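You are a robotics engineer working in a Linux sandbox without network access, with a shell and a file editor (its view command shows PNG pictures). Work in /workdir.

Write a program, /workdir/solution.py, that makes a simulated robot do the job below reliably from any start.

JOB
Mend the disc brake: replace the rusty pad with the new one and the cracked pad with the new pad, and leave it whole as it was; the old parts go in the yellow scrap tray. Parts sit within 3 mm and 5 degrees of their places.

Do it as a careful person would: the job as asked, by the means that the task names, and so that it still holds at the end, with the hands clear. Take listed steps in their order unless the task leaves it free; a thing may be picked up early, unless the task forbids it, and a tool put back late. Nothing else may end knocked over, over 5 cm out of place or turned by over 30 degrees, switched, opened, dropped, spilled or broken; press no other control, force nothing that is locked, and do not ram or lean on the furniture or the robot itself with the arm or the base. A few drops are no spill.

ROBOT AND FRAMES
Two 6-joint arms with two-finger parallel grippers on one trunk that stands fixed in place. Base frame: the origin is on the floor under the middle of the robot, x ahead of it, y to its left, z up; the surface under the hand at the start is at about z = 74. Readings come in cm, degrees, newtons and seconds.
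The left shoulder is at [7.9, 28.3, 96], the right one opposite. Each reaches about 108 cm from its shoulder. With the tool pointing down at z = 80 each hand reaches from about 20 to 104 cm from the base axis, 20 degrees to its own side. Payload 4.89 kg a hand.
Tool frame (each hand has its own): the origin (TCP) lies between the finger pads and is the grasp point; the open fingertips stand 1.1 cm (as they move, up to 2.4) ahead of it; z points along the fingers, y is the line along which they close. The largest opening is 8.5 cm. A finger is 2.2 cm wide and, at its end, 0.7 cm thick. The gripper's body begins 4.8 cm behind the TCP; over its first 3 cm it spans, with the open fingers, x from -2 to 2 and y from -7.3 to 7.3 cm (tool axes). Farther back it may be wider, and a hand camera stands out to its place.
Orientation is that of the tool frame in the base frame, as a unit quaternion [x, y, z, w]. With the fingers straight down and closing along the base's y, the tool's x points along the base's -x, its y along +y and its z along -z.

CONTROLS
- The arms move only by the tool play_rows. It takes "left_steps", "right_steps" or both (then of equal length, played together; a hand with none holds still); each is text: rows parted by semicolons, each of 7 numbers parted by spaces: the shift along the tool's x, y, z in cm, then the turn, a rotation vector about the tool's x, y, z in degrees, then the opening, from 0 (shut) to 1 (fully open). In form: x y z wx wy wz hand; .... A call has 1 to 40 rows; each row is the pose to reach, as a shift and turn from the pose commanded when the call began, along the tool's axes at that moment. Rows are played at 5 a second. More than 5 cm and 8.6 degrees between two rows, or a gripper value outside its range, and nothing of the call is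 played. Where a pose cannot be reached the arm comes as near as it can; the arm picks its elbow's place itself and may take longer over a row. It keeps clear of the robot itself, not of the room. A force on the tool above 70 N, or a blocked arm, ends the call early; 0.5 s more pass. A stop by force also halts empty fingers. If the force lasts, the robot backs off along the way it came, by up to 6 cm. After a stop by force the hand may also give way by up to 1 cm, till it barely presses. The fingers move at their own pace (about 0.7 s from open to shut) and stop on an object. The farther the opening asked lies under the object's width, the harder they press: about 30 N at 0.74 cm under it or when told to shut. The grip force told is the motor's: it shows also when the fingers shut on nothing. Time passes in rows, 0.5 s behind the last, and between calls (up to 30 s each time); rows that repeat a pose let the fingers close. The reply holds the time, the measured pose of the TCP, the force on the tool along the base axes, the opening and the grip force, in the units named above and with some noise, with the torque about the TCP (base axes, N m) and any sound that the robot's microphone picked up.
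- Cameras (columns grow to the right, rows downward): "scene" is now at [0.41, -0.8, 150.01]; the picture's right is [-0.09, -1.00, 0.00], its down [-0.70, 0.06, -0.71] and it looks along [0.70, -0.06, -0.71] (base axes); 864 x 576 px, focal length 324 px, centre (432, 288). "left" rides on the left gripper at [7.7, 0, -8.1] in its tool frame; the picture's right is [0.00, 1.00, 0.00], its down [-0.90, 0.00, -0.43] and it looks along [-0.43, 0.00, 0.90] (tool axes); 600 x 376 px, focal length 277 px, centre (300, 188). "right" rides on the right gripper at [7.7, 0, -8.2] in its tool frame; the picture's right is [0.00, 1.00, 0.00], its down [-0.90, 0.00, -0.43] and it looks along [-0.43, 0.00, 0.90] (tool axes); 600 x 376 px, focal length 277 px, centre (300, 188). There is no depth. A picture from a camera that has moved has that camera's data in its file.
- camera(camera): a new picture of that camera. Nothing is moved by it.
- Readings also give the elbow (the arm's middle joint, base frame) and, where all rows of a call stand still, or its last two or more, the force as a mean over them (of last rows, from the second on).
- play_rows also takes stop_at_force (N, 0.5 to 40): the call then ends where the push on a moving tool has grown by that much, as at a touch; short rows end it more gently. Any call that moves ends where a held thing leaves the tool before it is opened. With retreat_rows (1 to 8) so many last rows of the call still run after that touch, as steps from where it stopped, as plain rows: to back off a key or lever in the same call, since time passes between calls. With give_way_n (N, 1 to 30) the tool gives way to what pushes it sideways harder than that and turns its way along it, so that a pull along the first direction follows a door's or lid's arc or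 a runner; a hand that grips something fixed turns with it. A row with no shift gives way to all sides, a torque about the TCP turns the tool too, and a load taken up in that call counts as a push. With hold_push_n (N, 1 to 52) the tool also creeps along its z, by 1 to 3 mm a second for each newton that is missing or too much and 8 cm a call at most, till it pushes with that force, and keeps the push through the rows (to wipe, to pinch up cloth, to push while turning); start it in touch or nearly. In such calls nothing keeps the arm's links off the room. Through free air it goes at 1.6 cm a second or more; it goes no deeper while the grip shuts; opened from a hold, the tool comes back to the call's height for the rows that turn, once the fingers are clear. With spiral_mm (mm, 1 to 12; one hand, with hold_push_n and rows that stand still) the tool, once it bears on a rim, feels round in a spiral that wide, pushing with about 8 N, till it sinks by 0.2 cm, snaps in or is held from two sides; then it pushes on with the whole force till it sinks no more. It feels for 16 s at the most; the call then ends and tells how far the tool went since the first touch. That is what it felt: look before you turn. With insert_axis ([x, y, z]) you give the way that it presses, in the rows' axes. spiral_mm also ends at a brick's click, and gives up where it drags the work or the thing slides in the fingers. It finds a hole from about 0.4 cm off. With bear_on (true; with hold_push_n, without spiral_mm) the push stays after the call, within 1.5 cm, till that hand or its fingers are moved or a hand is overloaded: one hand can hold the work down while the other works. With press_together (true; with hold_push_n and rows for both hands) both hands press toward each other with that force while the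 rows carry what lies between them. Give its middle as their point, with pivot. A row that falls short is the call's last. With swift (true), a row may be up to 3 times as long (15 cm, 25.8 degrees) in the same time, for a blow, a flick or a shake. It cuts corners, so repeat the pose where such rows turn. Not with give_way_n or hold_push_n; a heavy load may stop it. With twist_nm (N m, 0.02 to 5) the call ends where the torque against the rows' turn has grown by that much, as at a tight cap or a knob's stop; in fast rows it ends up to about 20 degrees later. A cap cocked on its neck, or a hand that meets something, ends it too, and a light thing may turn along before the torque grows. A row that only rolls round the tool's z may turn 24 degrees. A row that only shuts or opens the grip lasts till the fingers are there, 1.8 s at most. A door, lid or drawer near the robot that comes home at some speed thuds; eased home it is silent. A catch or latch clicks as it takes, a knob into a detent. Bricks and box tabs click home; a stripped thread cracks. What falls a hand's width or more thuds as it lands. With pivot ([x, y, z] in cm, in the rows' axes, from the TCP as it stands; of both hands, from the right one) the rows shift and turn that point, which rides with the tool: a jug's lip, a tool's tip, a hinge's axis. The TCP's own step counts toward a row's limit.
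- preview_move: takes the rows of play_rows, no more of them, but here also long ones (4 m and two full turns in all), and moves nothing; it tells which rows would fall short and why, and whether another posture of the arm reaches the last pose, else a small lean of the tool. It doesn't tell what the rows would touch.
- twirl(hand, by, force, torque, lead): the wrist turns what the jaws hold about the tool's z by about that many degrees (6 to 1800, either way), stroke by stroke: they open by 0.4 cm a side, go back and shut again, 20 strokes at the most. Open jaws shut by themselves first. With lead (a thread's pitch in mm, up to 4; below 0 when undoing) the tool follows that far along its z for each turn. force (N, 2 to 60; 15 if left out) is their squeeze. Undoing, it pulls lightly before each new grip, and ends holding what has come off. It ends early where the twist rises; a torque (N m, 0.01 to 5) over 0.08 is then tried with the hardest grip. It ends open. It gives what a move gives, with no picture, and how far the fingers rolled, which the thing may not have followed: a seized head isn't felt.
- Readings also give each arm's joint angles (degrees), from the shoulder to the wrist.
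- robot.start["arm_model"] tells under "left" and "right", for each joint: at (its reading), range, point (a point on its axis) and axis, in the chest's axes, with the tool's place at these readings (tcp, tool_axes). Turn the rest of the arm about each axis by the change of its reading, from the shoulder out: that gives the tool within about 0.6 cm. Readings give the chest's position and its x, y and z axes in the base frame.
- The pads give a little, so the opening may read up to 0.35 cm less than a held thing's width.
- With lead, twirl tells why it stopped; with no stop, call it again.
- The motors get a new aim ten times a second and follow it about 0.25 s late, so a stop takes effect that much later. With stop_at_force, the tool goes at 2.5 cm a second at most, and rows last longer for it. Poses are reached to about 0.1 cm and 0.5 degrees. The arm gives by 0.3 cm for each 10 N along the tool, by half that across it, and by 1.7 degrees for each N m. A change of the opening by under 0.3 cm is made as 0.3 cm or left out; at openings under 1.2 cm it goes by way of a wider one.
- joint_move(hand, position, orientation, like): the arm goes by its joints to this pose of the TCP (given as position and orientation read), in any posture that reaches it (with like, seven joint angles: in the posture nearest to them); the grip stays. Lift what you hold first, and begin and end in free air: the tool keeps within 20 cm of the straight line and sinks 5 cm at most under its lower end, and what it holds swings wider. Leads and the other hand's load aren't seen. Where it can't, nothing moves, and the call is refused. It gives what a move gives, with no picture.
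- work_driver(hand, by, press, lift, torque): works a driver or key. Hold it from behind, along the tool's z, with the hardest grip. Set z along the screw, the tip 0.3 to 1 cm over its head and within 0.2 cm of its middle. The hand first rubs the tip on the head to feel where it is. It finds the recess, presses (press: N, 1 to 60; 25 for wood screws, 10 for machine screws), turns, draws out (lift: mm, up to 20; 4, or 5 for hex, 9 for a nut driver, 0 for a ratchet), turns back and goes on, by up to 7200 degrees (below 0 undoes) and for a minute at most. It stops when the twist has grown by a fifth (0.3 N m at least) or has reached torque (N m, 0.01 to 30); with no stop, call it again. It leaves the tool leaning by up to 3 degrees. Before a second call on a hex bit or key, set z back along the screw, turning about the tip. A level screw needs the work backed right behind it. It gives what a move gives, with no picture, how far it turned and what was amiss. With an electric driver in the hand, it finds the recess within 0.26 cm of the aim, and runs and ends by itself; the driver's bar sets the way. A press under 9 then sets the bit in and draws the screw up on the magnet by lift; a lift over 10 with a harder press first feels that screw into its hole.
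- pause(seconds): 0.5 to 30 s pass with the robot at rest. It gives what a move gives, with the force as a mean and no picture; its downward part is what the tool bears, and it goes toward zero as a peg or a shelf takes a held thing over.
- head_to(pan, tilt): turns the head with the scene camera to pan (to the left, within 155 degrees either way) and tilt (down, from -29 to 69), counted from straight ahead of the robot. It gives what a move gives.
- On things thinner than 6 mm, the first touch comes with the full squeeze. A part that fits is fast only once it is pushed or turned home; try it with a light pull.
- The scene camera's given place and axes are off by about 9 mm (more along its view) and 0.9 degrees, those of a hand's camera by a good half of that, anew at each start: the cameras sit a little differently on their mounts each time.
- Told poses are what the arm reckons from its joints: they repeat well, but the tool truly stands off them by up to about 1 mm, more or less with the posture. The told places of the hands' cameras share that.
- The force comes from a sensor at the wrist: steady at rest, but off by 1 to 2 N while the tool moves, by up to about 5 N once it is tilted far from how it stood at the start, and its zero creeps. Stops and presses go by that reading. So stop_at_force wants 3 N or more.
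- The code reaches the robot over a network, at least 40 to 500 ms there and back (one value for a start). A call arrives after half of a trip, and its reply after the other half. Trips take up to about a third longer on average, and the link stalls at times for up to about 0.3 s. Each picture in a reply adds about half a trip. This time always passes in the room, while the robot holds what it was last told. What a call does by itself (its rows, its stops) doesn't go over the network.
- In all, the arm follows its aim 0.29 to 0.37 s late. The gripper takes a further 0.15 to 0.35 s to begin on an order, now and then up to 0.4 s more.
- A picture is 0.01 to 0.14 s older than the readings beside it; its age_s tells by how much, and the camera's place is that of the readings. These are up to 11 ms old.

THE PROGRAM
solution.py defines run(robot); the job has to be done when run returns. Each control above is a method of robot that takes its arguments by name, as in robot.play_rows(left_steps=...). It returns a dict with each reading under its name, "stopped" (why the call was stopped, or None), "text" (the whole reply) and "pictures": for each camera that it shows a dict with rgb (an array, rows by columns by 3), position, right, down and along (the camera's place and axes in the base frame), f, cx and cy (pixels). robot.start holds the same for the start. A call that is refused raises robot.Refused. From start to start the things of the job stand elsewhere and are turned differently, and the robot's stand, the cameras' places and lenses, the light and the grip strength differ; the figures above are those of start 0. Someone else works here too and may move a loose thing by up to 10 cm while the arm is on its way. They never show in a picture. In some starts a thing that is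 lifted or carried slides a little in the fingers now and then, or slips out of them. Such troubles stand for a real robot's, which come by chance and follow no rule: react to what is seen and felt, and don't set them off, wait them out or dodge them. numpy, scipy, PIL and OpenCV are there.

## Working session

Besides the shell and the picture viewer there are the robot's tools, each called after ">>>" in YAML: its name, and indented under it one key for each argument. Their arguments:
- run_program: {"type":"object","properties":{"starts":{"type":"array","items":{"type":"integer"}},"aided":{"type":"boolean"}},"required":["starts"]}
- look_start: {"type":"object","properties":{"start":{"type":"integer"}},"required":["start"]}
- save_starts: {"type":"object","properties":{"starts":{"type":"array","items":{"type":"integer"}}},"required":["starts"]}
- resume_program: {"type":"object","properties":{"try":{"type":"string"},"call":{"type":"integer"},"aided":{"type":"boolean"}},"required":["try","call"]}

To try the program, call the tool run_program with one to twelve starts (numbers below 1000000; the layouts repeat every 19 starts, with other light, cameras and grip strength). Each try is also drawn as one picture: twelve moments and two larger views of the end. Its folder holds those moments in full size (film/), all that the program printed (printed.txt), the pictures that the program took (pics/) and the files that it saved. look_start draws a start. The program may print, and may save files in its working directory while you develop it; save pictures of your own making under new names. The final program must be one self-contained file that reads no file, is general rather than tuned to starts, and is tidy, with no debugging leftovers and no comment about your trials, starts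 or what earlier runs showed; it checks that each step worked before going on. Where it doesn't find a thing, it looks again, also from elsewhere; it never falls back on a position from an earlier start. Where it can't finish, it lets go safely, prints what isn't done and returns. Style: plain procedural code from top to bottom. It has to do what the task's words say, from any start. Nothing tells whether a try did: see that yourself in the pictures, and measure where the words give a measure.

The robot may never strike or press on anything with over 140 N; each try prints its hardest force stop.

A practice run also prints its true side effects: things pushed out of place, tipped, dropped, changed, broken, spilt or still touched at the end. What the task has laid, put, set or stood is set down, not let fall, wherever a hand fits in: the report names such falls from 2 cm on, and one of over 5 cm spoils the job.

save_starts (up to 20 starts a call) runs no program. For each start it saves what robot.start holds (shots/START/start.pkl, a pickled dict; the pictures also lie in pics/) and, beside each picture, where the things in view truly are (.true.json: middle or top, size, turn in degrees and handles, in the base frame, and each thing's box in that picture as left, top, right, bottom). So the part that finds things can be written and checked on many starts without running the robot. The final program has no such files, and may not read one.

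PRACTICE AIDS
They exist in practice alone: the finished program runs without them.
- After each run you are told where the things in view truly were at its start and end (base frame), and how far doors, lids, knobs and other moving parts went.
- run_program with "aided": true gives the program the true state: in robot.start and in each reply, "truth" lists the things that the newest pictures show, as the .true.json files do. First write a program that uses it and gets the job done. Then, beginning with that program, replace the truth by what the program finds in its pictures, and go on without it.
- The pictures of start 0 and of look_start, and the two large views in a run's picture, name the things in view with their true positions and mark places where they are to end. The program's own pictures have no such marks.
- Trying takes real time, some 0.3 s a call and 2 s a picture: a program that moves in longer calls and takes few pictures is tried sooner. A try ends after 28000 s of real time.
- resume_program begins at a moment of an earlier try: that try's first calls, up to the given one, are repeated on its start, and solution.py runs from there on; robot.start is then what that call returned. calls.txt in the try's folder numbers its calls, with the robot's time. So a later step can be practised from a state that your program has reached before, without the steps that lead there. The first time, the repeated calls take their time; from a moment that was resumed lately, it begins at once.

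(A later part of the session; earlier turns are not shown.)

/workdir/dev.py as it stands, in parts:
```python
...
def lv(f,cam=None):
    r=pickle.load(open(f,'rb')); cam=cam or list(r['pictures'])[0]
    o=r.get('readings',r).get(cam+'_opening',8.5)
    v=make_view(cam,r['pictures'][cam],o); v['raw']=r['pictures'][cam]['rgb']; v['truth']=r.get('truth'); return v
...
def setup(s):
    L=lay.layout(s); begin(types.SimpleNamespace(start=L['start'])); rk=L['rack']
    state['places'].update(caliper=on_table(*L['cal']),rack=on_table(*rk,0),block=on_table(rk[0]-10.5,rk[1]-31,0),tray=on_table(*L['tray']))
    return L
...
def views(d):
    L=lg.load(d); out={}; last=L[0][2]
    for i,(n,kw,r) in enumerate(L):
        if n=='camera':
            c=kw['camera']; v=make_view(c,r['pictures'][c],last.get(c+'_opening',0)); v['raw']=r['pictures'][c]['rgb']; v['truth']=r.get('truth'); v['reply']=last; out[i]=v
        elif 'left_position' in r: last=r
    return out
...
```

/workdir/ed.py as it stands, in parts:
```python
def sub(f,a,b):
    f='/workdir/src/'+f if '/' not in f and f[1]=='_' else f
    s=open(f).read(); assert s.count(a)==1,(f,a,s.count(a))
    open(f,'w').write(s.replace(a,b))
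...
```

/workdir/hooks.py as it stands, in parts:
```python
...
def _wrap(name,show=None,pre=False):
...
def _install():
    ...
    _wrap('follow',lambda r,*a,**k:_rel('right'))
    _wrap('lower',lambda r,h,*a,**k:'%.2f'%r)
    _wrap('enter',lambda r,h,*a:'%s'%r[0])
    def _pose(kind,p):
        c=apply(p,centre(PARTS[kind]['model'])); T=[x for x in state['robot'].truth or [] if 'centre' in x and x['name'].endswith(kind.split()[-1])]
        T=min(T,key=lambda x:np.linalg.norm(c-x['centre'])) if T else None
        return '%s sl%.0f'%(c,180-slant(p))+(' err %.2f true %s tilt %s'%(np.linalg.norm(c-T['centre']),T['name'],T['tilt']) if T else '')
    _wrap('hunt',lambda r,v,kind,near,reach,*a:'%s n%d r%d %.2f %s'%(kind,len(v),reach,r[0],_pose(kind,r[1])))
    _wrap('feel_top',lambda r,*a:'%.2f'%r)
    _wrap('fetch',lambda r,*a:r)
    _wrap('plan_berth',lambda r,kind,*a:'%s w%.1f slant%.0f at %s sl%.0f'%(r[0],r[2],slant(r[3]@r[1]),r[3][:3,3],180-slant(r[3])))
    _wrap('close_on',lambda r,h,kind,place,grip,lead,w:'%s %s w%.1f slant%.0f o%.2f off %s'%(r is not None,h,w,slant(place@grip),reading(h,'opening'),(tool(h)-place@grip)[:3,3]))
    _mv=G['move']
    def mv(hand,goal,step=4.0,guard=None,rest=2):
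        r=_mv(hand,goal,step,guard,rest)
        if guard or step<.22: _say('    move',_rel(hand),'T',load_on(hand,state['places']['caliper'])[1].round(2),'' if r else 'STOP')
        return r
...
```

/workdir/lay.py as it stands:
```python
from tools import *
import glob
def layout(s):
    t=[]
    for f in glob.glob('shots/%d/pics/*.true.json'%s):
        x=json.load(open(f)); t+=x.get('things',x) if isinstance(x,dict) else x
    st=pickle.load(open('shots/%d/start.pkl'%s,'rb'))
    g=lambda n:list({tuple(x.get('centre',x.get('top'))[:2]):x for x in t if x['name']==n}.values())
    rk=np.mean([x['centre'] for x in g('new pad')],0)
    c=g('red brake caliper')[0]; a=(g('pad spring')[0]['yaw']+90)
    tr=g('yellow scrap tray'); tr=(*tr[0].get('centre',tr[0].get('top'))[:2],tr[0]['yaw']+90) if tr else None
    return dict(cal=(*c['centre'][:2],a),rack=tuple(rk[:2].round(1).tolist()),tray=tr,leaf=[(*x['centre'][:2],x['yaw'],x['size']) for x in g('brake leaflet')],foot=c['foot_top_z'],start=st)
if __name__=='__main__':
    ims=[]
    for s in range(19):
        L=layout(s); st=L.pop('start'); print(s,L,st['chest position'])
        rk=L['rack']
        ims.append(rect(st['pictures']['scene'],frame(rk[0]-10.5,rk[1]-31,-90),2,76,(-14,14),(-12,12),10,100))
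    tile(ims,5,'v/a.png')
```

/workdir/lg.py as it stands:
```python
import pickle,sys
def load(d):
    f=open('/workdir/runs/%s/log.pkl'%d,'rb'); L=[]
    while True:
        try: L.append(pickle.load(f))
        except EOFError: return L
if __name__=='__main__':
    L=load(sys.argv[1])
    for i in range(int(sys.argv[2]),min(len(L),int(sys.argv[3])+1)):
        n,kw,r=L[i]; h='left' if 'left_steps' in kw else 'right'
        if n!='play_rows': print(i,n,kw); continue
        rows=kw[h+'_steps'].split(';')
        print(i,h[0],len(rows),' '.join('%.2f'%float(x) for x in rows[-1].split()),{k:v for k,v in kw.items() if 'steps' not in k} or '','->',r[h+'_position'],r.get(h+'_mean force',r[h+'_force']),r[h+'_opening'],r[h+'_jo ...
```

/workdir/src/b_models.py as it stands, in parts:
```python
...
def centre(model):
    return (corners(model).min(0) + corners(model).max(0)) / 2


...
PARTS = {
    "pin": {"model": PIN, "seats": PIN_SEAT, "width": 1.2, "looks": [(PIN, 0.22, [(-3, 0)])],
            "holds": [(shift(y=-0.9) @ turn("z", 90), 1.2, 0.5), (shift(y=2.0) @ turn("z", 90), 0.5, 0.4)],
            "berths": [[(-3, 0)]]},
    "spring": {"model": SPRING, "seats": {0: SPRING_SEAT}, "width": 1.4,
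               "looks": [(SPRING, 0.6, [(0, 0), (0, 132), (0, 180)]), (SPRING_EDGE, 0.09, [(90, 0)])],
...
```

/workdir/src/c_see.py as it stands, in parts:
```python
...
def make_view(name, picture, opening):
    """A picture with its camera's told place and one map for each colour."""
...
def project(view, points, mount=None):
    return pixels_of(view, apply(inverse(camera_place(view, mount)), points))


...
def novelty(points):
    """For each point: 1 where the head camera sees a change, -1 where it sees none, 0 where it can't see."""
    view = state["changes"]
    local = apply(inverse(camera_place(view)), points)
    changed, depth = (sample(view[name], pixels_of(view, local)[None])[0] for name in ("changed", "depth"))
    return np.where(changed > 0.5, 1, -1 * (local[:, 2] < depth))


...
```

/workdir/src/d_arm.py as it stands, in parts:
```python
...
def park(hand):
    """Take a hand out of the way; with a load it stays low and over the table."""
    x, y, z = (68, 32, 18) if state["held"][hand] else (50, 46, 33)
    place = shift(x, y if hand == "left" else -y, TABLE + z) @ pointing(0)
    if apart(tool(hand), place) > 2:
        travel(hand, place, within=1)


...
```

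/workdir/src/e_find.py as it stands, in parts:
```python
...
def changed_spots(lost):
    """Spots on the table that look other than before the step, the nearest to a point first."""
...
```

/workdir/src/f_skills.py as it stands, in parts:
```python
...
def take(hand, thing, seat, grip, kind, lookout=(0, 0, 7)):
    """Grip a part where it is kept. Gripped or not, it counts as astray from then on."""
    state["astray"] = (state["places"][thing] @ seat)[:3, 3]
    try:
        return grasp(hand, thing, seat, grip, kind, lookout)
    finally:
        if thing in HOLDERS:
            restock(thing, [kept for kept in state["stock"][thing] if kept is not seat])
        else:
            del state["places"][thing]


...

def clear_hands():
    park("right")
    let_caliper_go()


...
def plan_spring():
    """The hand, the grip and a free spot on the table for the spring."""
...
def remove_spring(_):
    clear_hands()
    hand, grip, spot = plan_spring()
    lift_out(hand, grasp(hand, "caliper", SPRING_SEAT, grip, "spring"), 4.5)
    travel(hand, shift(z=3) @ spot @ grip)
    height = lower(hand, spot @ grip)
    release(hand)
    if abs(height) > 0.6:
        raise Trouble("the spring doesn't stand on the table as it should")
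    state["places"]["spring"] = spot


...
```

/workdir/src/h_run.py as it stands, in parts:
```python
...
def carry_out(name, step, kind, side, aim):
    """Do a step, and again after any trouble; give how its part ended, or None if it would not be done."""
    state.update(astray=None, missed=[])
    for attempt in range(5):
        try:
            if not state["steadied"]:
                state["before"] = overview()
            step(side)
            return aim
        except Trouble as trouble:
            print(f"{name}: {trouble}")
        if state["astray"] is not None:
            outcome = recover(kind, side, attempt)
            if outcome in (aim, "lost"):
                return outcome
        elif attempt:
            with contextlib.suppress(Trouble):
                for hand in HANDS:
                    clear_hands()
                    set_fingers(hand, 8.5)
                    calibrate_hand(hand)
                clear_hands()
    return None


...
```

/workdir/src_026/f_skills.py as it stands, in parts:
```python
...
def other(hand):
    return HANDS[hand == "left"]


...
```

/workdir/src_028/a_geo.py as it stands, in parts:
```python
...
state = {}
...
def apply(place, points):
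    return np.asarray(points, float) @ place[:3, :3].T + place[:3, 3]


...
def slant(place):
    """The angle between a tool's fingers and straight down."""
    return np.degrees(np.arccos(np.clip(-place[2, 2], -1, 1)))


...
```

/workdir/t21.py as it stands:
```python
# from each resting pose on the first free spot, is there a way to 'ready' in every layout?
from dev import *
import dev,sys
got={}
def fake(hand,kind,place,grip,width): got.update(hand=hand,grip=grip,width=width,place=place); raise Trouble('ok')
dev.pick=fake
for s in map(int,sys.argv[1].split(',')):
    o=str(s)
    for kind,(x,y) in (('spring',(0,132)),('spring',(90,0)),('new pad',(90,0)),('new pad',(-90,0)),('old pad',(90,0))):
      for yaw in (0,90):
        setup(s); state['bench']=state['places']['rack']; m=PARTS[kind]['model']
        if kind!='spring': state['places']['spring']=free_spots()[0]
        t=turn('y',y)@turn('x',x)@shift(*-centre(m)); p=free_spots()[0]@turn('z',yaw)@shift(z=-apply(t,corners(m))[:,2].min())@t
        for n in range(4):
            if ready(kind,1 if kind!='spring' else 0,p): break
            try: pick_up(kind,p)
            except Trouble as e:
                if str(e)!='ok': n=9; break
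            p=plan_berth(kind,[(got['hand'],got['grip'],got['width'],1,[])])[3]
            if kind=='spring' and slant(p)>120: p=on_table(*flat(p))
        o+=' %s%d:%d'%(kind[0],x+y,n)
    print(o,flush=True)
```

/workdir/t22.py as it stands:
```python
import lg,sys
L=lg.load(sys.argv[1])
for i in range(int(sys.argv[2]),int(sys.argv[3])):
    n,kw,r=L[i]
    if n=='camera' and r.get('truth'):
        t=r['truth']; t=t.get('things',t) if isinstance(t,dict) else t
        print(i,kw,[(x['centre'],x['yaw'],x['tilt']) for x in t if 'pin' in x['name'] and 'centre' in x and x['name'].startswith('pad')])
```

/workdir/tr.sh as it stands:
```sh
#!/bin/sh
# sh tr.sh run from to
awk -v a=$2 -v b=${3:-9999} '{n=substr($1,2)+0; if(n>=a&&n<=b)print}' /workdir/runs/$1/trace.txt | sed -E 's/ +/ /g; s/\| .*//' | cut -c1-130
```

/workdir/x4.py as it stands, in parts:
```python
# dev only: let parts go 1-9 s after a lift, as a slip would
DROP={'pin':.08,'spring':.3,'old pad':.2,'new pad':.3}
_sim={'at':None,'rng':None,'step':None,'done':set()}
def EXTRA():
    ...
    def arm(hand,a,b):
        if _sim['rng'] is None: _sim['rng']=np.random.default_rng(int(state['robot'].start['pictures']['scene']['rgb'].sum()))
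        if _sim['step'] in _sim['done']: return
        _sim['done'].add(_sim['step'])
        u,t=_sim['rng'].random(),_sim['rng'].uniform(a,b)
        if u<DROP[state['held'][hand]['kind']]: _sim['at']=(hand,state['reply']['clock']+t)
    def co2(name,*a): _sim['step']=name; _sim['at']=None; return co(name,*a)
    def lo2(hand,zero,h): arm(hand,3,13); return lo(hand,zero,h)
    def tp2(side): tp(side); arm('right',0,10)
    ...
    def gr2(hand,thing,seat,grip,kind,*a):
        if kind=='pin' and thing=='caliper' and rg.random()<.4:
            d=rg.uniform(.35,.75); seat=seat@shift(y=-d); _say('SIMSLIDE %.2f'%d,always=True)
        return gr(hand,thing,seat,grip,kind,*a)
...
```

```bash
cd /workdir; cat > /tmp/p4.py <<'E'
import sys; sys.path.insert(0,'/workdir')
from ed import *
sub('h_run.py','''            if not state["steadied"]:
''','''            if not attempt and (kind != "pin" or not state["steadied"]):
''')
sub('f_skills.py','''    clear_hands()
    hand, grip, spot = plan_spring()
''','''    hand, grip, spot = plan_spring()
    park(other(hand))
''')
sub('f_skills.py','''Gripped or not, it counts as astray from then on."""
    state["astray"] = (state["places"][thing] @ seat)[:3, 3]
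''','''Gripped or not, it counts as astray from then on, and its place as changed."""
    state["astray"] = apply(state["places"][thing] @ seat, centre(PARTS[kind]["model"]))
    cv2.circle(state["before"]["rgb"], project(state["before"], state["astray"]).astype(int).tolist(), 5, 0, -1)
''')
E
python /tmp/p4.py; sed -i "s/(('spring',(0,132)),/(('spring',(0,180)),('spring',(0,132)),/" t21.py; python t21.py 0,4,8,12,15
python - <<'E'
s=open('/workdir/x4.py').read()
s=s.replace("DROP={'pin':.08,'spring':.3,'old pad':.2,'new pad':.3}","DROP={'pin':.05,'spring':.7,'old pad':.2,'new pad':.3}").replace("rg.random()<.4","rg.random()<.1").replace("arm(hand,3,13)","arm(hand,4,14)")
open('/workdir/x4.py','w').write(s)
s=open('/workdir/hooks.py').read()
s=s.replace("    _wrap('feel_top'","    _wrap('changed_spots',lambda r,*a:'%s'%np.array(r)[:,:2].round().tolist())\n    _wrap('survey',lambda r:'%s'%state['mount']['scene'])\n    _wrap('feel_top'")
s=s.replace("return '%s sl%.0f'%(c,180-slant(p))","return '%s sl%.0f nov%d'%(c,180-slant(p),novelty(c[None])[0])")
open('/workdir/hooks.py','w').write(s)
E
sh mk.sh dev - - x4.py
```

```text
0 s180:2 s180:2 s132:1 s132:1 s90:1 s90:1 n90:1 n90:1 n-90:1 n-90:1 o90:1 o90:1
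4 s180:2 s180:2 s132:1 s132:1 s90:1 s90:1 n90:1 n90:1 n-90:1 n-90:1 o90:1 o90:1
8 s180:2 s180:2 s132:1 s132:1 s90:1 s90:1 n90:1 n90:1 n-90:2 n-90:1 o90:1 o90:1
12 s180:2 s180:2 s132:1 s132:1 s90:1 s90:1 n90:1 n90:1 n-90:1 n-90:1 o90:1 o90:1
15 s180:2 s180:2 s132:1 s132:1 s90:1 s90:1 n90:1 n90:1 n-90:1 n-90:1 o90:1 o90:1
```

```bash
cd /workdir; python - <<'E'
from dev import *
V=views('028_start91'); i=min(V); v=V[i]; setup(15); state['before']=v
cv2.circle(state["before"]["rgb"], project(state["before"], np.array([70,20,76.])).astype(int).tolist(), 5, 0, -1)
state['bench']=state['places']['rack']; v2=views('028_start91')[i]
import dev; dev.overview=lambda:v2
t=time.time(); print(changed_spots(np.array([80,0,76.])),time.time()-t)
im=v2['raw'].copy(); grid=apply(state["bench"], list(itertools.product(range(-26, 24), range(-66, 22), [1.5])))
for p,n in zip(project(v2,grid),novelty(grid)): cv2.circle(im,p.astype(int).tolist(),0,[(0,0,255),(255,0,0),(0,255,0)][n],-1)
Image.fromarray(im[150:420,220:760]).resize((1620,810),Image.NEAREST).save('v/a.png')
E
```

```text
bash:  8890 Killed                     python - <<'E'
from dev import *
V=views('028_start91'); i=min(V); v=V[i]; setup(15); state['before']=v
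cv2.circle(state["before"]["rgb"], project(state["before"], np.array([70,20,76.])).astype(int).tolist(), 5, 0, -1)
state['bench']=state['places']['rack']; v2=views('028_start91')[i]
import dev; dev.overview=lambda:v2
t=time.time(); print(changed_spots(np.array([80,0,76.])),time.time()-t)
im=v2['raw'].copy(); grid=apply(state["bench"], list(itertools.product(range(-26, 24), range(-66, 22), [1.5])))
for p,n in zip(project(v2,grid),novelty(grid)): cv2.circle(im,p.astype(int).tolist(),0,[(0,0,255),(255,0,0),(0,255,0)][n],-1)
Image.fromarray(im[150:420,220:760]).resize((1620,810),Image.NEAREST).save('v/a.png')
E
```

View /workdir/v/a.png

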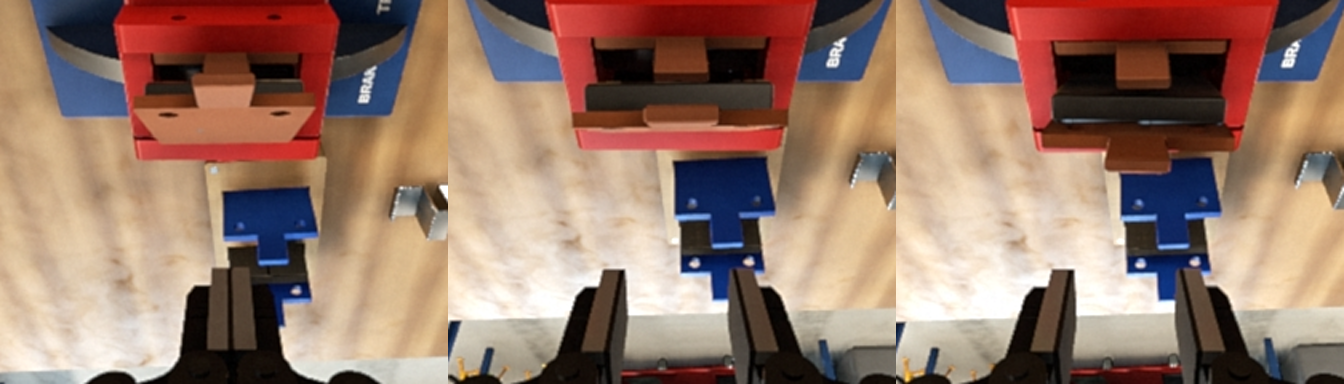

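```bash
cd /workdir; cat > t25.py <<'E'
from dev import *
import dev
f=open('runs/028_start91/log.pkl','rb')
while True:
    n,kw,r=pickle.load(f)
    if n=='camera': break
mk=lambda:make_view('scene',r['pictures']['scene'],0)
setup(15); state['before']=mk(); state['bench']=state['places']['rack']
cv2.circle(state["before"]["rgb"], project(state["before"], np.array([70,20,76.])).astype(int).tolist(), 5, 0, -1)
v2=mk(); dev.overview=lambda:v2
t=time.time(); print(changed_spots(np.array([80,0,76.])),time.time()-t)
im=r['pictures']['scene']['rgb'].copy(); grid=apply(state["bench"], list(itertools.product(range(-26, 24), range(-66, 22), [1.5])))
for p,n in zip(project(v2,grid),novelty(grid)): cv2.circle(im,p.astype(int).tolist(),0,[(0,0,255),(255,0,0),(0,255,0)][n],-1)
Image.fromarray(im[150:420,220:760]).resize((1620,810),Image.NEAREST).save('v/b.png')
E
python t25.py
```

```text
[array([80.,  0., 76.]), array([72.5, 18.5, 75.5])] 0.44161534309387207
```

View /workdir/v/b.png

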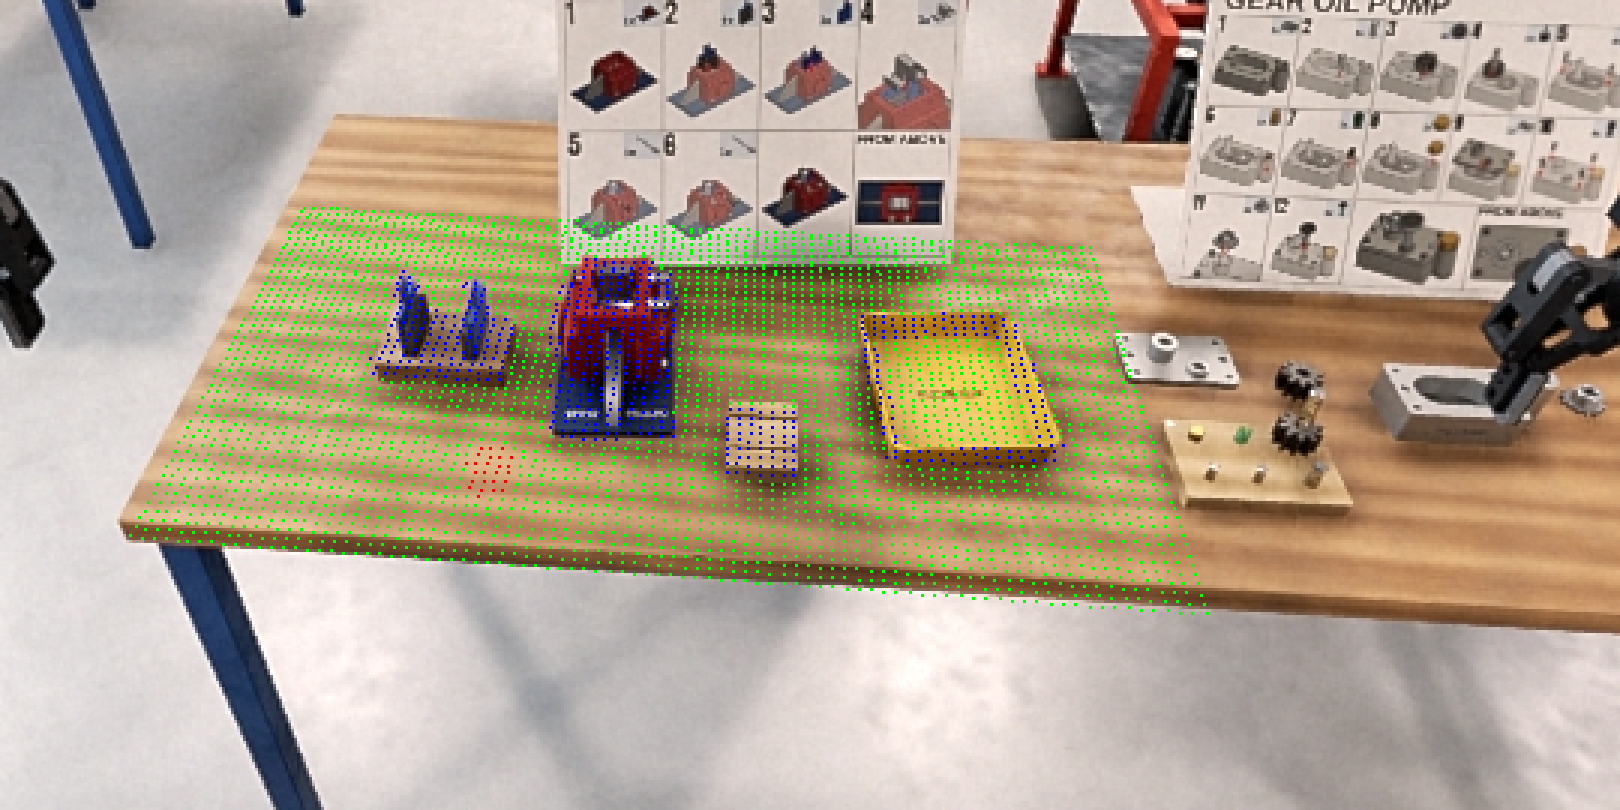

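>>> run_program:
  starts: [91,84,99,137,76,78,79,82,83,85]
  aided: true

```text
start 91: the program ran to its end; ended at 1464 s after 529 calls; force stops 0; side effects: none; picture: runs/029_start91/film.png
truly, at the start (base frame, cm): red brake caliper middle [87.5, 10.9, 78.6], turned 94.0 degrees; new pad middle [86.5, 30.4, 78.9], turned 90.0 degrees; new pad middle [86.5, 24.6, 78.9], turned -90.0 degrees; pad spring middle [87.5, 10.9, 83.4], turned -86.0 degrees; pad pin middle [85.6, 10.0, 82.4], turned -86.0 degrees; pad pin middle [89.6, 10.2, 82.4], turned -86.0 degrees; rusty pad middle [87.4, 12.3, 81.1], turned 94.0 degrees; cracked pad middle [87.6, 9.5, 81.1], turned -86.0 degrees; yellow scrap tray top [84.2, -21.2, 74.4], turned -84.0 degrees; yellow scrap tray middle [84.2, -21.2, 75.5], turned -84.0 degrees
truly, at the end (base frame, cm): red brake caliper middle [87.7, 10.9, 78.6], turned 96.0 degrees; new pad middle [87.7, 12.3, 81.1], turned 94.0 degrees; new pad middle [87.9, 9.5, 81.1], turned -87.0 degrees; pad spring middle [87.9, 11.0, 83.4], turned 94.0 degrees; pad pin middle [85.8, 10.1, 82.4], turned 5.0 degrees; pad pin middle [89.8, 10.3, 82.4], turned 7.0 degrees; rusty pad middle [86.5, -21.2, 75.1], turned 44.0 degrees; cracked pad middle [80.2, -21.6, 75.4], turned 6.0 degrees; yellow scrap tray top [84.2, -21.2, 74.4], turned -84.0 degrees; idler spindle middle [74.0, -50.5, 76.2], turned -90.0 degrees; drive gear middle [79.0, -50.5, 78.2], turned -90.0 degrees
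#137 SIMDROP spring [87.74 11.07 86.96]
take out the spring: the spring slipped out of the fingers
#175 SIMDROP old pad [86.57 10.5  86.95]
put the first old pad in the tray: the old pad slipped out of the fingers
#353 SIMDROP spring [79.5  20.62 88.22]
put back the spring: the spring slipped out of the fingers
the brake is mended
#529 end t=1464 real 1443

start 84: the program ran to its end; ended at 1814 s after 590 calls; force stops 0; side effects: none; picture: runs/029_start84/film.png
truly, at the start (base frame, cm): red brake caliper middle [83.5, -9.7, 78.6], turned 53.0 degrees; new pad middle [81.5, 15.4, 78.9], turned 90.0 degrees; new pad middle [81.5, 9.6, 78.9], turned -90.0 degrees; pad spring middle [83.5, -9.7, 83.4], turned -127.0 degrees; pad pin middle [81.4, -9.1, 82.4], turned -127.0 degrees; pad pin middle [84.6, -11.5, 82.4], turned -127.0 degrees; rusty pad middle [84.3, -8.6, 81.1], turned 53.0 degrees; cracked pad middle [82.7, -10.8, 81.1], turned -127.0 degrees; yellow scrap tray top [85.2, -35.4, 74.4], turned -99.0 degrees; dowel pin middle [69.0, -57.0, 75.9], turned -90.0 degrees; relief plunger middle [74.0, -57.0, 75.6], turned -90.0 degrees; yellow scrap tray middle [85.2, -35.4, 75.5], turned -99.0 degrees; dowel pin middle [69.0, -61.0, 75.9], turned -90.0 degrees; relief spring middle [74.0, -61.0, 75.8], turned -90.0 degrees; idler spindle middle [69.0, -65.5, 76.2], turned -90.0 degrees; drive gear middle [74.0, -65.5, 78.2], turned -90.0 degrees
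truly, at the end (base frame, cm): red brake caliper middle [83.6, -9.7, 78.6], turned -129.0 degrees; new pad middle [84.4, -8.6, 81.1], turned 53.0 degrees; new pad middle [68.6, 18.5, 78.3], turned 89.0 degrees; pad spring middle [67.5, -4.2, 75.6], turned -129.0 degrees; pad pin middle [69.0, -19.3, 75.9], turned -180.0 degrees; pad pin middle [73.0, -19.3, 75.9], turned -180.0 degrees; rusty pad middle [87.6, -36.0, 75.1], turned -148.0 degrees; cracked pad middle [81.3, -35.3, 75.1], turned -161.0 degrees; yellow scrap tray top [85.2, -35.5, 74.4], turned -99.0 degrees; dowel pin middle [69.0, -57.0, 75.9], turned -90.0 degrees; dowel pin middle [69.0, -61.0, 75.9], turned -90.0 degrees; relief plunger middle [74.0, -57.0, 75.6], turned -90.0 degrees; idler spindle middle [69.0, -65.5, 76.2], turned -90.0 degrees; relief spring middle [74.0, -61.0, 75.8], turned -90.0 degrees; drive gear middle [74.0, -65.5, 78.2], turned -90.0 degrees
#91 SIMSLIDE 0.74
#112   inhand pad pin [0.04 0.7  0.02] 172.0 91
#141 SIMDROP spring [68.54 12.53 74.84]
take out the spring: the spring doesn't stand on the table as it should
put the first old pad in the tray: the old pad slipped out of the fingers
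#236 SIMDROP new pad [84.38 -8.56 84.55]
fit the first new pad: the new pad slipped out of the fingers
#294   inhand new pad [ 0.07 -0.01 -0.36] 53.0 1
#360 SIMDROP new pad [81.58  2.94 87.06]
fit the second new pad: the new pad slipped out of the fingers
not done: fit the second new pad; put back the spring; put back the second pin; put back the first pin
#590 end t=1814 real 1557

start 99: the program ran to its end; ended at 198 s after 83 calls; force stops 0; side effects: none; picture: runs/029_start99/film.png
truly, at the start (base frame, cm): red brake caliper middle [82.6, 3.1, 78.6], turned 96.0 degrees; new pad middle [81.5, 25.4, 78.9], turned 90.0 degrees; new pad middle [81.5, 19.6, 78.9], turned -90.0 degrees; pad spring middle [82.6, 3.1, 83.4], turned -84.0 degrees; pad pin middle [80.6, 2.1, 82.4], turned -84.0 degrees; pad pin middle [84.6, 2.5, 82.4], turned -84.0 degrees; cracked pad middle [82.7, 1.7, 81.1], turned -84.0 degrees; yellow scrap tray top [70.6, -19.9, 74.4], turned -90.0 degrees; yellow scrap tray middle [70.6, -19.9, 75.5], turned -90.0 degrees; dowel pin middle [69.0, -47.0, 75.9], turned -90.0 degrees; relief plunger middle [74.0, -47.0, 75.6], turned -90.0 degrees
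truly, at the end (base frame, cm): red brake caliper middle [82.6, 3.1, 78.6], turned 100.0 degrees; new pad middle [81.5, 25.4, 78.9], turned 90.0 degrees; new pad middle [81.5, 19.6, 78.9], turned -90.0 degrees; pad spring middle [82.6, 3.1, 83.4], turned -84.0 degrees; pad pin middle [81.7, -6.1, 75.0], turned -176.0 degrees; pad pin middle [84.7, 2.5, 82.4], turned -84.0 degrees; rusty pad middle [82.5, 4.4, 81.1], turned 96.0 degrees; cracked pad middle [82.7, 1.7, 81.1], turned -84.0 degrees; yellow scrap tray top [70.2, -20.3, 74.4], turned -90.0 degrees; dowel pin middle [69.0, -47.0, 75.9], turned -90.0 degrees; idler spindle middle [69.0, -55.5, 76.2], turned -90.0 degrees; drive gear middle [74.0, -55.5, 78.2], turned -90.0 degrees; relief plunger middle [74.0, -47.0, 75.6], turned -90.0 degrees
take out the first pin: no arm has the reach and the room to lay the pin down
while fetching the pin: no arm has the reach and the room to lay the pin down
while fetching the pin: no arm has the reach and the room to lay the pin down
while fetching the pin: no arm has the reach and the room to lay the pin down
while fetching the pin: no arm has the reach and the room to lay the pin down
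while fetching the pin: no arm has the reach and the room to lay the pin down
while fetching the pin: no arm has the reach and the room to lay the pin down
while fetching the pin: no arm has the reach and the room to lay the pin down
while fetching the pin: no arm has the reach and the room to lay the pin down
not done: take out the first pin; take out the second pin; take out the spring; put the first old pad in the tray; fit the first new pad; put the second old pad in the tray; fit the second new pad; put back the spring; put back the second pin; put back the first pin
#83 end t=198 real 212

start 137: the program ran to its end; ended at 1834 s after 690 calls; force stops 0; side effects: none; picture: runs/029_start137/film.png
truly, at the start (base frame, cm): red brake caliper middle [82.6, 3.1, 78.6], turned 96.0 degrees; new pad middle [81.5, 25.4, 78.9], turned 90.0 degrees; new pad middle [81.5, 19.6, 78.9], turned -90.0 degrees; pad spring middle [82.6, 3.1, 83.4], turned -84.0 degrees; pad pin middle [80.6, 2.1, 82.4], turned -84.0 degrees; pad pin middle [84.6, 2.5, 82.4], turned -84.0 degrees; rusty pad middle [82.4, 4.5, 81.1], turned 96.0 degrees; cracked pad middle [82.7, 1.7, 81.1], turned -84.0 degrees; yellow scrap tray top [70.6, -19.9, 74.4], turned -90.0 degrees; yellow scrap tray middle [70.6, -19.9, 75.5], turned -90.0 degrees
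truly, at the end (base frame, cm): red brake caliper middle [83.0, 3.9, 78.6], turned 92.0 degrees; new pad middle [82.8, 5.2, 81.1], turned 95.0 degrees; new pad middle [83.0, 2.5, 81.1], turned -85.0 degrees; pad spring middle [83.0, 3.8, 83.4], turned -84.0 degrees; pad pin middle [81.0, 2.9, 82.4], turned 7.0 degrees; pad pin middle [85.0, 3.3, 82.4], turned 5.0 degrees; rusty pad middle [66.8, -20.3, 75.1], turned 93.0 degrees; cracked pad middle [74.6, -20.5, 75.1], turned -87.0 degrees; yellow scrap tray top [70.6, -20.2, 74.4], turned -90.0 degrees; dowel pin middle [69.0, -51.0, 75.9], turned -90.0 degrees; idler spindle middle [69.0, -55.5, 76.2], turned -90.0 degrees; drive gear middle [74.0, -55.5, 78.2], turned -90.0 degrees; relief spring middle [74.0, -51.0, 75.8], turned -90.0 degrees
#167 SIMDROP old pad [82.56  5.   84.29]
put the first old pad in the tray: the old pad slipped out of the fingers
#348 SIMDROP spring [82.81  3.11 84.66]
put back the spring: the spring slipped out of the fingers
#382   inhand pad pin [-0.23  0.81  0.45] -21.0 87
put back the second pin: the pin doesn't go home
while fetching the pin: the pin can't be gripped
the brake is mended
#690 end t=1834 real 1880

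start 76: the program ran to its end; ended at 1065 s after 451 calls; force stops 0; side effects: none; picture: runs/029_start76/film.png
truly, at the start (base frame, cm): red brake caliper middle [79.2, 14.1, 78.6], turned 84.0 degrees; new pad middle [81.5, 30.4, 78.9], turned 90.0 degrees; new pad middle [81.5, 24.6, 78.9], turned -90.0 degrees; pad spring middle [79.2, 14.1, 83.4], turned -96.0 degrees; pad pin middle [77.2, 13.5, 82.4], turned -96.0 degrees; pad pin middle [81.1, 13.1, 82.4], turned -96.0 degrees; rusty pad middle [79.4, 15.4, 81.1], turned 84.0 degrees; cracked pad middle [79.1, 12.7, 81.1], turned -96.0 degrees; yellow scrap tray top [73.6, -23.2, 74.4], turned -83.0 degrees; yellow scrap tray middle [73.6, -23.2, 75.5], turned -83.0 degrees; dowel pin middle [69.0, -42.0, 75.9], turned -90.0 degrees
truly, at the end (base frame, cm): red brake caliper middle [79.4, 14.2, 78.6], turned 84.0 degrees; new pad middle [79.6, 15.6, 81.1], turned 84.0 degrees; new pad middle [79.3, 12.7, 81.1], turned -96.0 degrees; pad spring middle [79.3, 14.2, 83.4], turned -96.0 degrees; pad pin middle [77.4, 13.6, 82.4], turned -2.0 degrees; pad pin middle [81.3, 13.1, 82.4], turned 172.0 degrees; rusty pad middle [71.7, -21.0, 75.1], turned 135.0 degrees; cracked pad middle [77.8, -23.8, 75.4], turned -2.0 degrees; yellow scrap tray top [73.6, -23.2, 74.4], turned -83.0 degrees; idler spindle middle [69.0, -50.5, 76.2], turned -90.0 degrees; drive gear middle [74.0, -50.5, 78.2], turned -90.0 degrees
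#49 SIMSLIDE 0.70
#71   inhand pad pin [ 0.04  0.9  -0.12] -169.0 89
#139 SIMDROP spring [68.59 27.26 76.99]
take out the spring: the spring slipped out of the fingers
#167   inhand rusty pad [ 0.02  0.4  -0.27] 97.0 25
#168 SIMDROP old pad [ 70.31 -28.4   77.55]
put the first old pad in the tray: the old pad slipped out of the fingers
#235   inhand cracked pad [-0.07  0.04 -1.05] -83.0 30
fit the second new pad: the new pad slipped out of the fingers
#285 SIMDROP new pad [81.63 24.03 74.6 ]
#332 SIMDROP spring [79.43 14.09 84.61]
put back the spring: the spring slipped out of the fingers
the brake is mended
#451 end t=1065 real 1136

start 78: the program ran to its end; ended at 1266 s after 490 calls; force stops 0; side effects: none; picture: runs/029_start78/film.png
truly, at the start (base frame, cm): red brake caliper middle [83.8, 13.0, 78.6], turned 69.0 degrees; new pad middle [86.5, 30.4, 78.9], turned 90.0 degrees; new pad middle [86.5, 24.6, 78.9], turned -90.0 degrees; pad spring middle [83.8, 13.0, 83.4], turned -111.0 degrees; pad pin middle [81.7, 13.0, 82.4], turned -111.0 degrees; pad pin middle [85.4, 11.5, 82.4], turned -111.0 degrees; rusty pad middle [84.3, 14.3, 81.1], turned 69.0 degrees; cracked pad middle [83.3, 11.7, 81.1], turned -111.0 degrees; yellow scrap tray top [89.5, -20.6, 74.4], turned -59.0 degrees
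truly, at the end (base frame, cm): red brake caliper middle [84.0, 13.0, 78.6], turned 67.0 degrees; new pad middle [84.5, 14.3, 81.1], turned 69.0 degrees; new pad middle [83.5, 11.8, 81.1], turned -111.0 degrees; pad spring middle [83.9, 13.0, 83.4], turned 69.0 degrees; pad pin middle [81.9, 13.1, 82.4], turned 157.0 degrees; pad pin middle [85.6, 11.6, 82.4], turned 157.0 degrees; rusty pad middle [86.3, -23.0, 75.1], turned 122.0 degrees; cracked pad middle [93.1, -18.9, 75.1], turned -57.0 degrees; yellow scrap tray top [89.5, -20.6, 74.4], turned -59.0 degrees; drive gear middle [79.0, -50.5, 78.2], turned -90.0 degrees; relief plunger middle [79.0, -42.0, 75.6], turned -90.0 degrees
#306 SIMDROP spring [83.68 12.97 86.52]
put back the spring: the spring slipped out of the fingers
the brake is mended
#490 end t=1266 real 1319

start 79: the program ran to its end; ended at 1212 s after 470 calls; force stops 0; side effects: none; picture: runs/029_start79/film.png
truly, at the start (base frame, cm): red brake caliper middle [77.1, -4.9, 78.6], turned 94.0 degrees; new pad middle [81.5, 15.4, 78.9], turned 90.0 degrees; new pad middle [81.5, 9.6, 78.9], turned -90.0 degrees; pad spring middle [77.1, -4.9, 83.4], turned -86.0 degrees; pad pin middle [75.2, -5.8, 82.4], turned -86.0 degrees; pad pin middle [79.2, -5.5, 82.4], turned -86.0 degrees; rusty pad middle [77.0, -3.5, 81.1], turned 94.0 degrees; cracked pad middle [77.2, -6.3, 81.1], turned -86.0 degrees; yellow scrap tray top [75.4, -35.5, 74.4], turned -84.0 degrees; yellow scrap tray middle [75.4, -35.5, 75.5], turned -84.0 degrees; dowel pin middle [69.0, -57.0, 75.9], turned -90.0 degrees
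truly, at the end (base frame, cm): red brake caliper middle [77.3, -4.9, 78.6], turned 97.0 degrees; new pad middle [77.2, -3.5, 81.1], turned 94.0 degrees; new pad middle [77.4, -6.3, 81.1], turned -86.0 degrees; pad spring middle [77.5, -4.9, 83.4], turned -86.0 degrees; pad pin middle [75.3, -5.8, 82.4], turned -176.0 degrees; pad pin middle [79.3, -5.5, 82.4], turned -177.0 degrees; rusty pad middle [71.6, -36.4, 75.1], turned 39.0 degrees; cracked pad middle [78.0, -35.2, 75.1], turned -136.0 degrees; yellow scrap tray top [75.4, -35.5, 74.4], turned -84.0 degrees; dowel pin middle [69.0, -57.0, 75.9], turned -90.0 degrees; dowel pin middle [69.0, -61.0, 75.9], turned -90.0 degrees; relief plunger middle [74.0, -57.0, 75.6], turned -90.0 degrees; idler spindle middle [69.0, -65.5, 76.2], turned -90.0 degrees; relief spring middle [74.0, -61.0, 75.8], turned -90.0 degrees; yellow scrap tray middle [75.4, -35.5, 75.5], turned -84.0 degrees; drive gear middle [74.0, -65.5, 78.2], turned -90.0 degrees
#136 SIMDROP spring [77.32 -4.99 87.01]
take out the spring: the spring slipped out of the fingers
#246 SIMDROP old pad [77.46 -6.78 87.  ]
put the second old pad in the tray: the old pad slipped out of the fingers
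#354 SIMDROP spring [77.42 -4.95 86.53]
put back the spring: the spring slipped out of the fingers
the brake is mended
#470 end t=1211 real 1300

start 82: the program ran to its end; ended at 1284 s after 498 calls; force stops 0; side effects: none; picture: runs/029_start82/film.png
truly, at the start (base frame, cm): red brake caliper middle [84.4, 11.5, 78.6], turned 71.0 degrees; new pad middle [86.5, 30.4, 78.9], turned 90.0 degrees; new pad middle [86.5, 24.6, 78.9], turned -90.0 degrees; pad spring middle [84.4, 11.5, 83.4], turned -109.0 degrees; pad pin middle [82.3, 11.4, 82.4], turned -109.0 degrees; pad pin middle [86.0, 10.2, 82.4], turned -109.0 degrees; rusty pad middle [84.9, 12.8, 81.1], turned 71.0 degrees; cracked pad middle [84.0, 10.2, 81.1], turned -109.0 degrees; yellow scrap tray top [86.2, -21.8, 74.4], turned -94.0 degrees; dowel pin middle [74.0, -42.0, 75.9], turned -90.0 degrees; dowel pin middle [74.0, -46.0, 75.9], turned -90.0 degrees; yellow scrap tray middle [86.2, -21.8, 75.5], turned -94.0 degrees; idler spindle middle [74.0, -50.5, 76.2], turned -90.0 degrees; relief spring middle [79.0, -46.0, 75.8], turned -90.0 degrees
truly, at the end (base frame, cm): red brake caliper middle [84.8, 11.9, 78.6], turned 72.0 degrees; new pad middle [85.2, 13.3, 81.1], turned 72.0 degrees; new pad middle [84.4, 10.6, 81.1], turned -108.0 degrees; pad spring middle [84.7, 11.9, 83.4], turned -108.0 degrees; pad pin middle [82.6, 11.8, 82.4], turned 160.0 degrees; pad pin middle [86.4, 10.6, 82.4], turned 160.0 degrees; rusty pad middle [82.3, -21.1, 75.1], turned 120.0 degrees; cracked pad middle [89.9, -22.1, 75.1], turned -64.0 degrees; yellow scrap tray top [86.2, -21.8, 74.4], turned -94.0 degrees; idler spindle middle [74.0, -50.5, 76.2],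 turned -90.0 degrees; drive gear middle [79.0, -50.5, 78.2], turned -90.0 degrees; relief spring middle [79.0, -46.0, 75.8], turned -90.0 degrees; relief plunger middle [79.0, -42.0, 75.6], turned -90.0 degrees
#50 SIMSLIDE 0.38
#73   inhand pad pin [-0.03  0.52 -0.05] -165.0 89
#141 SIMDROP spring [73.37 27.44 75.19]
take out the spring: the spring doesn't stand on the table as it should
#169 SIMDROP old pad [84.99 13.41 83.92]
put the first old pad in the tray: the old pad slipped out of the fingers
#255 SIMDROP old pad [83.72  9.78 87.1 ]
put the second old pad in the tray: the old pad slipped out of the fingers
the brake is mended
#498 end t=1284 real 1324

start 83: the program ran to its end; ended at 1068 s after 445 calls; force stops 0; side effects: none; picture: runs/029_start83/film.png
truly, at the start (base frame, cm): red brake caliper middle [85.5, 15.6, 78.6], turned 83.0 degrees; new pad middle [81.5, 35.4, 78.9], turned 90.0 degrees; new pad middle [81.5, 29.6, 78.9], turned -90.0 degrees; pad spring middle [85.5, 15.6, 83.4], turned -97.0 degrees; pad pin middle [83.5, 15.0, 82.4], turned -97.0 degrees; rusty pad middle [85.7, 17.0, 81.1], turned 83.0 degrees; cracked pad middle [85.4, 14.2, 81.1], turned -97.0 degrees; yellow scrap tray top [84.6, -10.0, 74.4], turned -71.0 degrees; dowel pin middle [69.0, -37.0, 75.9], turned -90.0 degrees
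truly, at the end (base frame, cm): red brake caliper middle [85.9, 15.8, 78.6], turned 85.0 degrees; new pad middle [86.0, 17.1, 81.1], turned 84.0 degrees; new pad middle [85.8, 14.5, 81.1], turned -96.0 degrees; pad spring middle [86.0, 15.7, 83.4], turned -97.0 degrees; pad pin middle [83.8, 15.3, 82.4], turned 170.0 degrees; pad pin middle [87.8, 14.8, 82.4], turned -5.0 degrees; rusty pad middle [81.2, -11.7, 75.1], turned 111.0 degrees; cracked pad middle [88.7, -9.2, 75.1], turned 111.0 degrees; yellow scrap tray top [84.6, -10.0, 74.4], turned -71.0 degrees; dowel pin middle [69.0, -41.0, 75.9], turned -90.0 degrees; dowel pin middle [69.0, -37.0, 75.9], turned -90.0 degrees; drive gear middle [74.0, -45.5, 78.2], turned -90.0 degrees; relief plunger middle [74.0, -37.0, 75.6], turned -90.0 degrees
#191 SIMDROP new pad [81.5  35.81 87.06]
fit the first new pad: the new pad slipped out of the fingers
#326 SIMDROP spring [85.79 15.52 86.34]
put back the spring: the spring slipped out of the fingers
the brake is mended
#445 end t=1068 real 1143

start 85: the program ran to its end; ended at 1436 s after 514 calls; force stops 0; side effects: none; picture: runs/029_start85/film.png
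truly, at the start (base frame, cm): red brake caliper middle [85.7, 13.9, 78.6], turned 47.0 degrees; new pad middle [86.5, 35.4, 78.9], turned 90.0 degrees; new pad middle [86.5, 29.6, 78.9], turned -90.0 degrees; pad spring middle [85.7, 13.9, 83.4], turned -133.0 degrees; pad pin middle [83.7, 14.7, 82.4], turned -133.0 degrees; pad pin middle [86.6, 12.0, 82.4], turned -133.0 degrees; rusty pad middle [86.6, 14.9, 81.1], turned 47.0 degrees; cracked pad middle [84.7, 12.9, 81.1], turned -133.0 degrees; yellow scrap tray top [80.3, -16.5, 74.4], turned -76.0 degrees; yellow scrap tray middle [80.3, -16.5, 75.5], turned -76.0 degrees; dowel pin middle [74.0, -37.0, 75.9], turned -90.0 degrees; dowel pin middle [74.0, -41.0, 75.9], turned -90.0 degrees
truly, at the end (base frame, cm): red brake caliper middle [85.9, 14.0, 78.6], turned 47.0 degrees; new pad middle [86.8, 14.9, 81.1], turned 47.0 degrees; new pad middle [84.9, 13.0, 81.1], turned -133.0 degrees; pad spring middle [85.9, 13.9, 83.4], turned -133.0 degrees; pad pin middle [83.9, 14.8, 82.4], turned -43.0 degrees; pad pin middle [86.8, 12.1, 82.4], turned 135.0 degrees; rusty pad middle [76.6, -17.9, 75.1], turned 103.0 degrees; cracked pad middle [84.2, -16.1, 75.1], turned -77.0 degrees; yellow scrap tray top [80.3, -16.5, 74.4], turned -76.0 degrees; idler spindle middle [74.0, -45.5, 76.2], turned -90.0 degrees; dowel pin middle [74.0, -41.0, 75.9], turned -90.0 degrees; dowel pin middle [74.0, -37.0, 75.9], turned -90.0 degrees; drive gear middle [79.0, -45.5, 78.2], turned -90.0 degrees; relief spring middle [79.0, -41.0, 75.8], turned -90.0 degrees; relief plunger middle [79.0, -37.0, 75.6], turned -90.0 degrees
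#298 SIMDROP spring [85.71 13.85 86.82]
put back the spring: the spring slipped out of the fingers
#377 SIMDROP pin [75.33  1.54 90.59]
put back the first pin: the pin slipped out of the fingers
while fetching the pin: the pin can't be gripped where it lies
the brake is mended
#514 end t=1436 real 1463
```

```bash
cd /workdir; cp -r src src_029; sh tr.sh 029_start99 0 85 | grep -v "refine\|follow\|fetch_pin\|lay_pin\|groove" | head -40; echo; sh tr.sh 029_start137 70 135 | grep -v "refine"| grep -v "follow r \[ *[12].[0-9]* -[3-9]"; sh tr.sh 029_start137 366 384 | grep -v refine; python t22.py 029_start137 70 140
```

```text
#0 == survey t=0
#4 scan caliper [81.82 5.2 5.51]
#4 scan rack [80.26 24.5 3.23]
#4 scan block [70.31 -6.2 0. ]
#4 scan tray [ 69.34 -17.08 0. ]
#4 == calibrate_hand left t=8
#4 == locate left caliper t=8
#6 sight left caliper True 
#18 calibrate [82.46 3.19 5.48] 0 [ 0.19 -0.2 -0.02 -0.6 0.03 0.18]
#18 == locate left rack t=36
#20 sight left rack True 
#21 == calibrate_hand right t=48
#21 == locate right caliper t=48
#23 sight right caliper True 
#36 calibrate [82.55 3.13 5.5 ] 0 [-0.19 -0.1 -0.96 0.11 -0.31 -0.33]
#36 == locate right tray t=77
#38 sight right tray True 
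#38 == locate right block t=83
#40 sight right block True 
#41 survey [ 0.37 -0.21 0.48 0.3 0.8 0.12]
#41 == carry_out take out the first pin pin -1 ready t=92
#43 == pull_pin -1 t=93
#43 == steady -1 -1 t=93
#46 sight left caliper True 
#48 move l [-4.44 0.59 11.74] o0.00 F[-0.5 0.2 0.9] T [ 0.01 -0.08 0.02] STOP
#53 sight right caliper True 
#55 move r [-2.48 -5.7 9.8 ] o2.59 F[1.2 1.4 1.9] T [-0.29 0.19 0.02] 
#56 close_on True right w1.2 slant36 o1.19 off [-0.02 -0.05 -0.02]
#56 grasp r [-2.02 -3.44 8.39] o1.19 F[2. 1.5 2.1] grip 30
#74 == recover pin -1 0 t=167
#74 == withdraw t=167
#76 move r [ -1.97 -12.04 2.03] o1.19 F[1.2 1.8 2.6] T [-0.37 0.24 0.01] STOP
#83 end t=198 real 212

#70 follow r [-1.97 -8.31 8.43] o1.20 F[ 1.2 0.1 -3. ]
#71 follow r [-1.96 -8.79 8.4 ] o1.20 F[ 1.3 0. -2.7]
#72 follow r [ -1.97 -10.01 8.41] o1.20 F[ 0.7 -0.1 -2.9]
#73 follow r [ -1.96 -11.15 8.4 ] o1.20 F[ 1.2 -0.2 -2.6]
#74 follow r [ -1.93 -12.41 8.4 ] o1.20 F[ 1.4 -0.3 -1.6]
#74 == lay_pin -1 t=180
#82 inhand pad pin [0.04 0.13 0.05] 0.0 90
#82 sight right block True 
#84 move r [-14.3 -6.77 1.83] o1.20 F[ 0.4 -1. -0.7] T [0.03 0.04 0.02] STOP
#84 lower -0.07
#86 == carry_out take out the second pin pin 1 ready t=218
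#90 == pull_pin 1 t=227
#90 == steady 1 -1 t=227
#92 sight left caliper True 
#94 move l [ 3.07 0.56 11.77] o0.00 F[-0.3 0.1 1.2] T [0.02 0.01 0. ] STOP
#98 sight right caliper True 
#100 move r [ 1.45 -5.65 9.87] o2.56 F[ 1.2 -0.6 -2.8] T [ 0.26 -0.03 0.08] 
#101 close_on True right w1.2 slant36 o1.20 off [-0.02 -0.01 -0.03]
#101 grasp r [ 1.97 -3.41 8.36] o1.20 F[ 1.1 -0.8 -3.2] grip 37
#118 follow r [ 2.11 -10.81 8.34] o1.20 F[ 0.7 0.3 -2.2]
#119 follow r [ 2.03 -12.04 8.38] o1.20 F[ 0.7 -0. -2.7]
#119 == lay_pin 1 t=300
#127 inhand pad pin [0. 0.17 0.06] 0.0 90
#127 sight right block True 
#129 move r [-10.32 -7.06 2.44] o1.20 F[0. 0. 0.] T [-0.07 -0.06 0.04] STOP
#129 lower 0.55
#131 move r [-10.27 -6.23 2.45] o1.20 F[ 0.8 0. -0.4] T [-0.07 0.03 -0.02] STOP
#131 lower 0.54
#133 move r [-10.43 -7.83 2.57] o1.20 F[1. 1.6 0.9] T [-0.06 0.07 -0.03] STOP
#366 sight right block True 
#368 move r [-11.1 -5.35 4.09] o2.53 F[-0.1 -0.2 3.7] T [-0.18 0.14 -0.05] 
#369 close_on True right w1.2 slant37 o1.20 off [ 0.08 -0.01 0.11]
#369 grasp r [-10.39 -7.22 2.02] o1.20 F[ 2.3 -0.7 2.2] grip 37
#370 == push_pin 1 t=971
#370 == steady 1 1 t=971
#375 sight left caliper True 
#377 move l [ 3.05 0.6 11.79] o0.00 F[0. 0.5 1.3] T [-0.02 0.04 -0.04] STOP
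#382 inhand pad pin [-0.23 0.81 0.45] -21.0 87
#382 sight right caliper True 
82 {'camera': 'right'} [([69.1, -7.8, 85.0], 0.0, 90), ([84.7, 2.5, 82.4], -84.0, 90)]
90 {'camera': 'scene'} [([69.0, -7.8, 75.9], 0.0, 90), ([84.7, 2.5, 82.4], -84.0, 90)]
92 {'camera': 'left'} [([69.0, -7.8, 75.9], 0.0, 90), ([84.7, 2.5, 82.4], -84.0, 90)]
98 {'camera': 'right'} [([69.0, -7.8, 75.9], 0.0, 90), ([84.7, 2.5, 82.4], -88.0, 90)]
127 {'camera': 'right'} [([69.0, -7.8, 75.9], 0.0, 90), ([73.1, -7.8, 84.9], 0.0, 90)]
```

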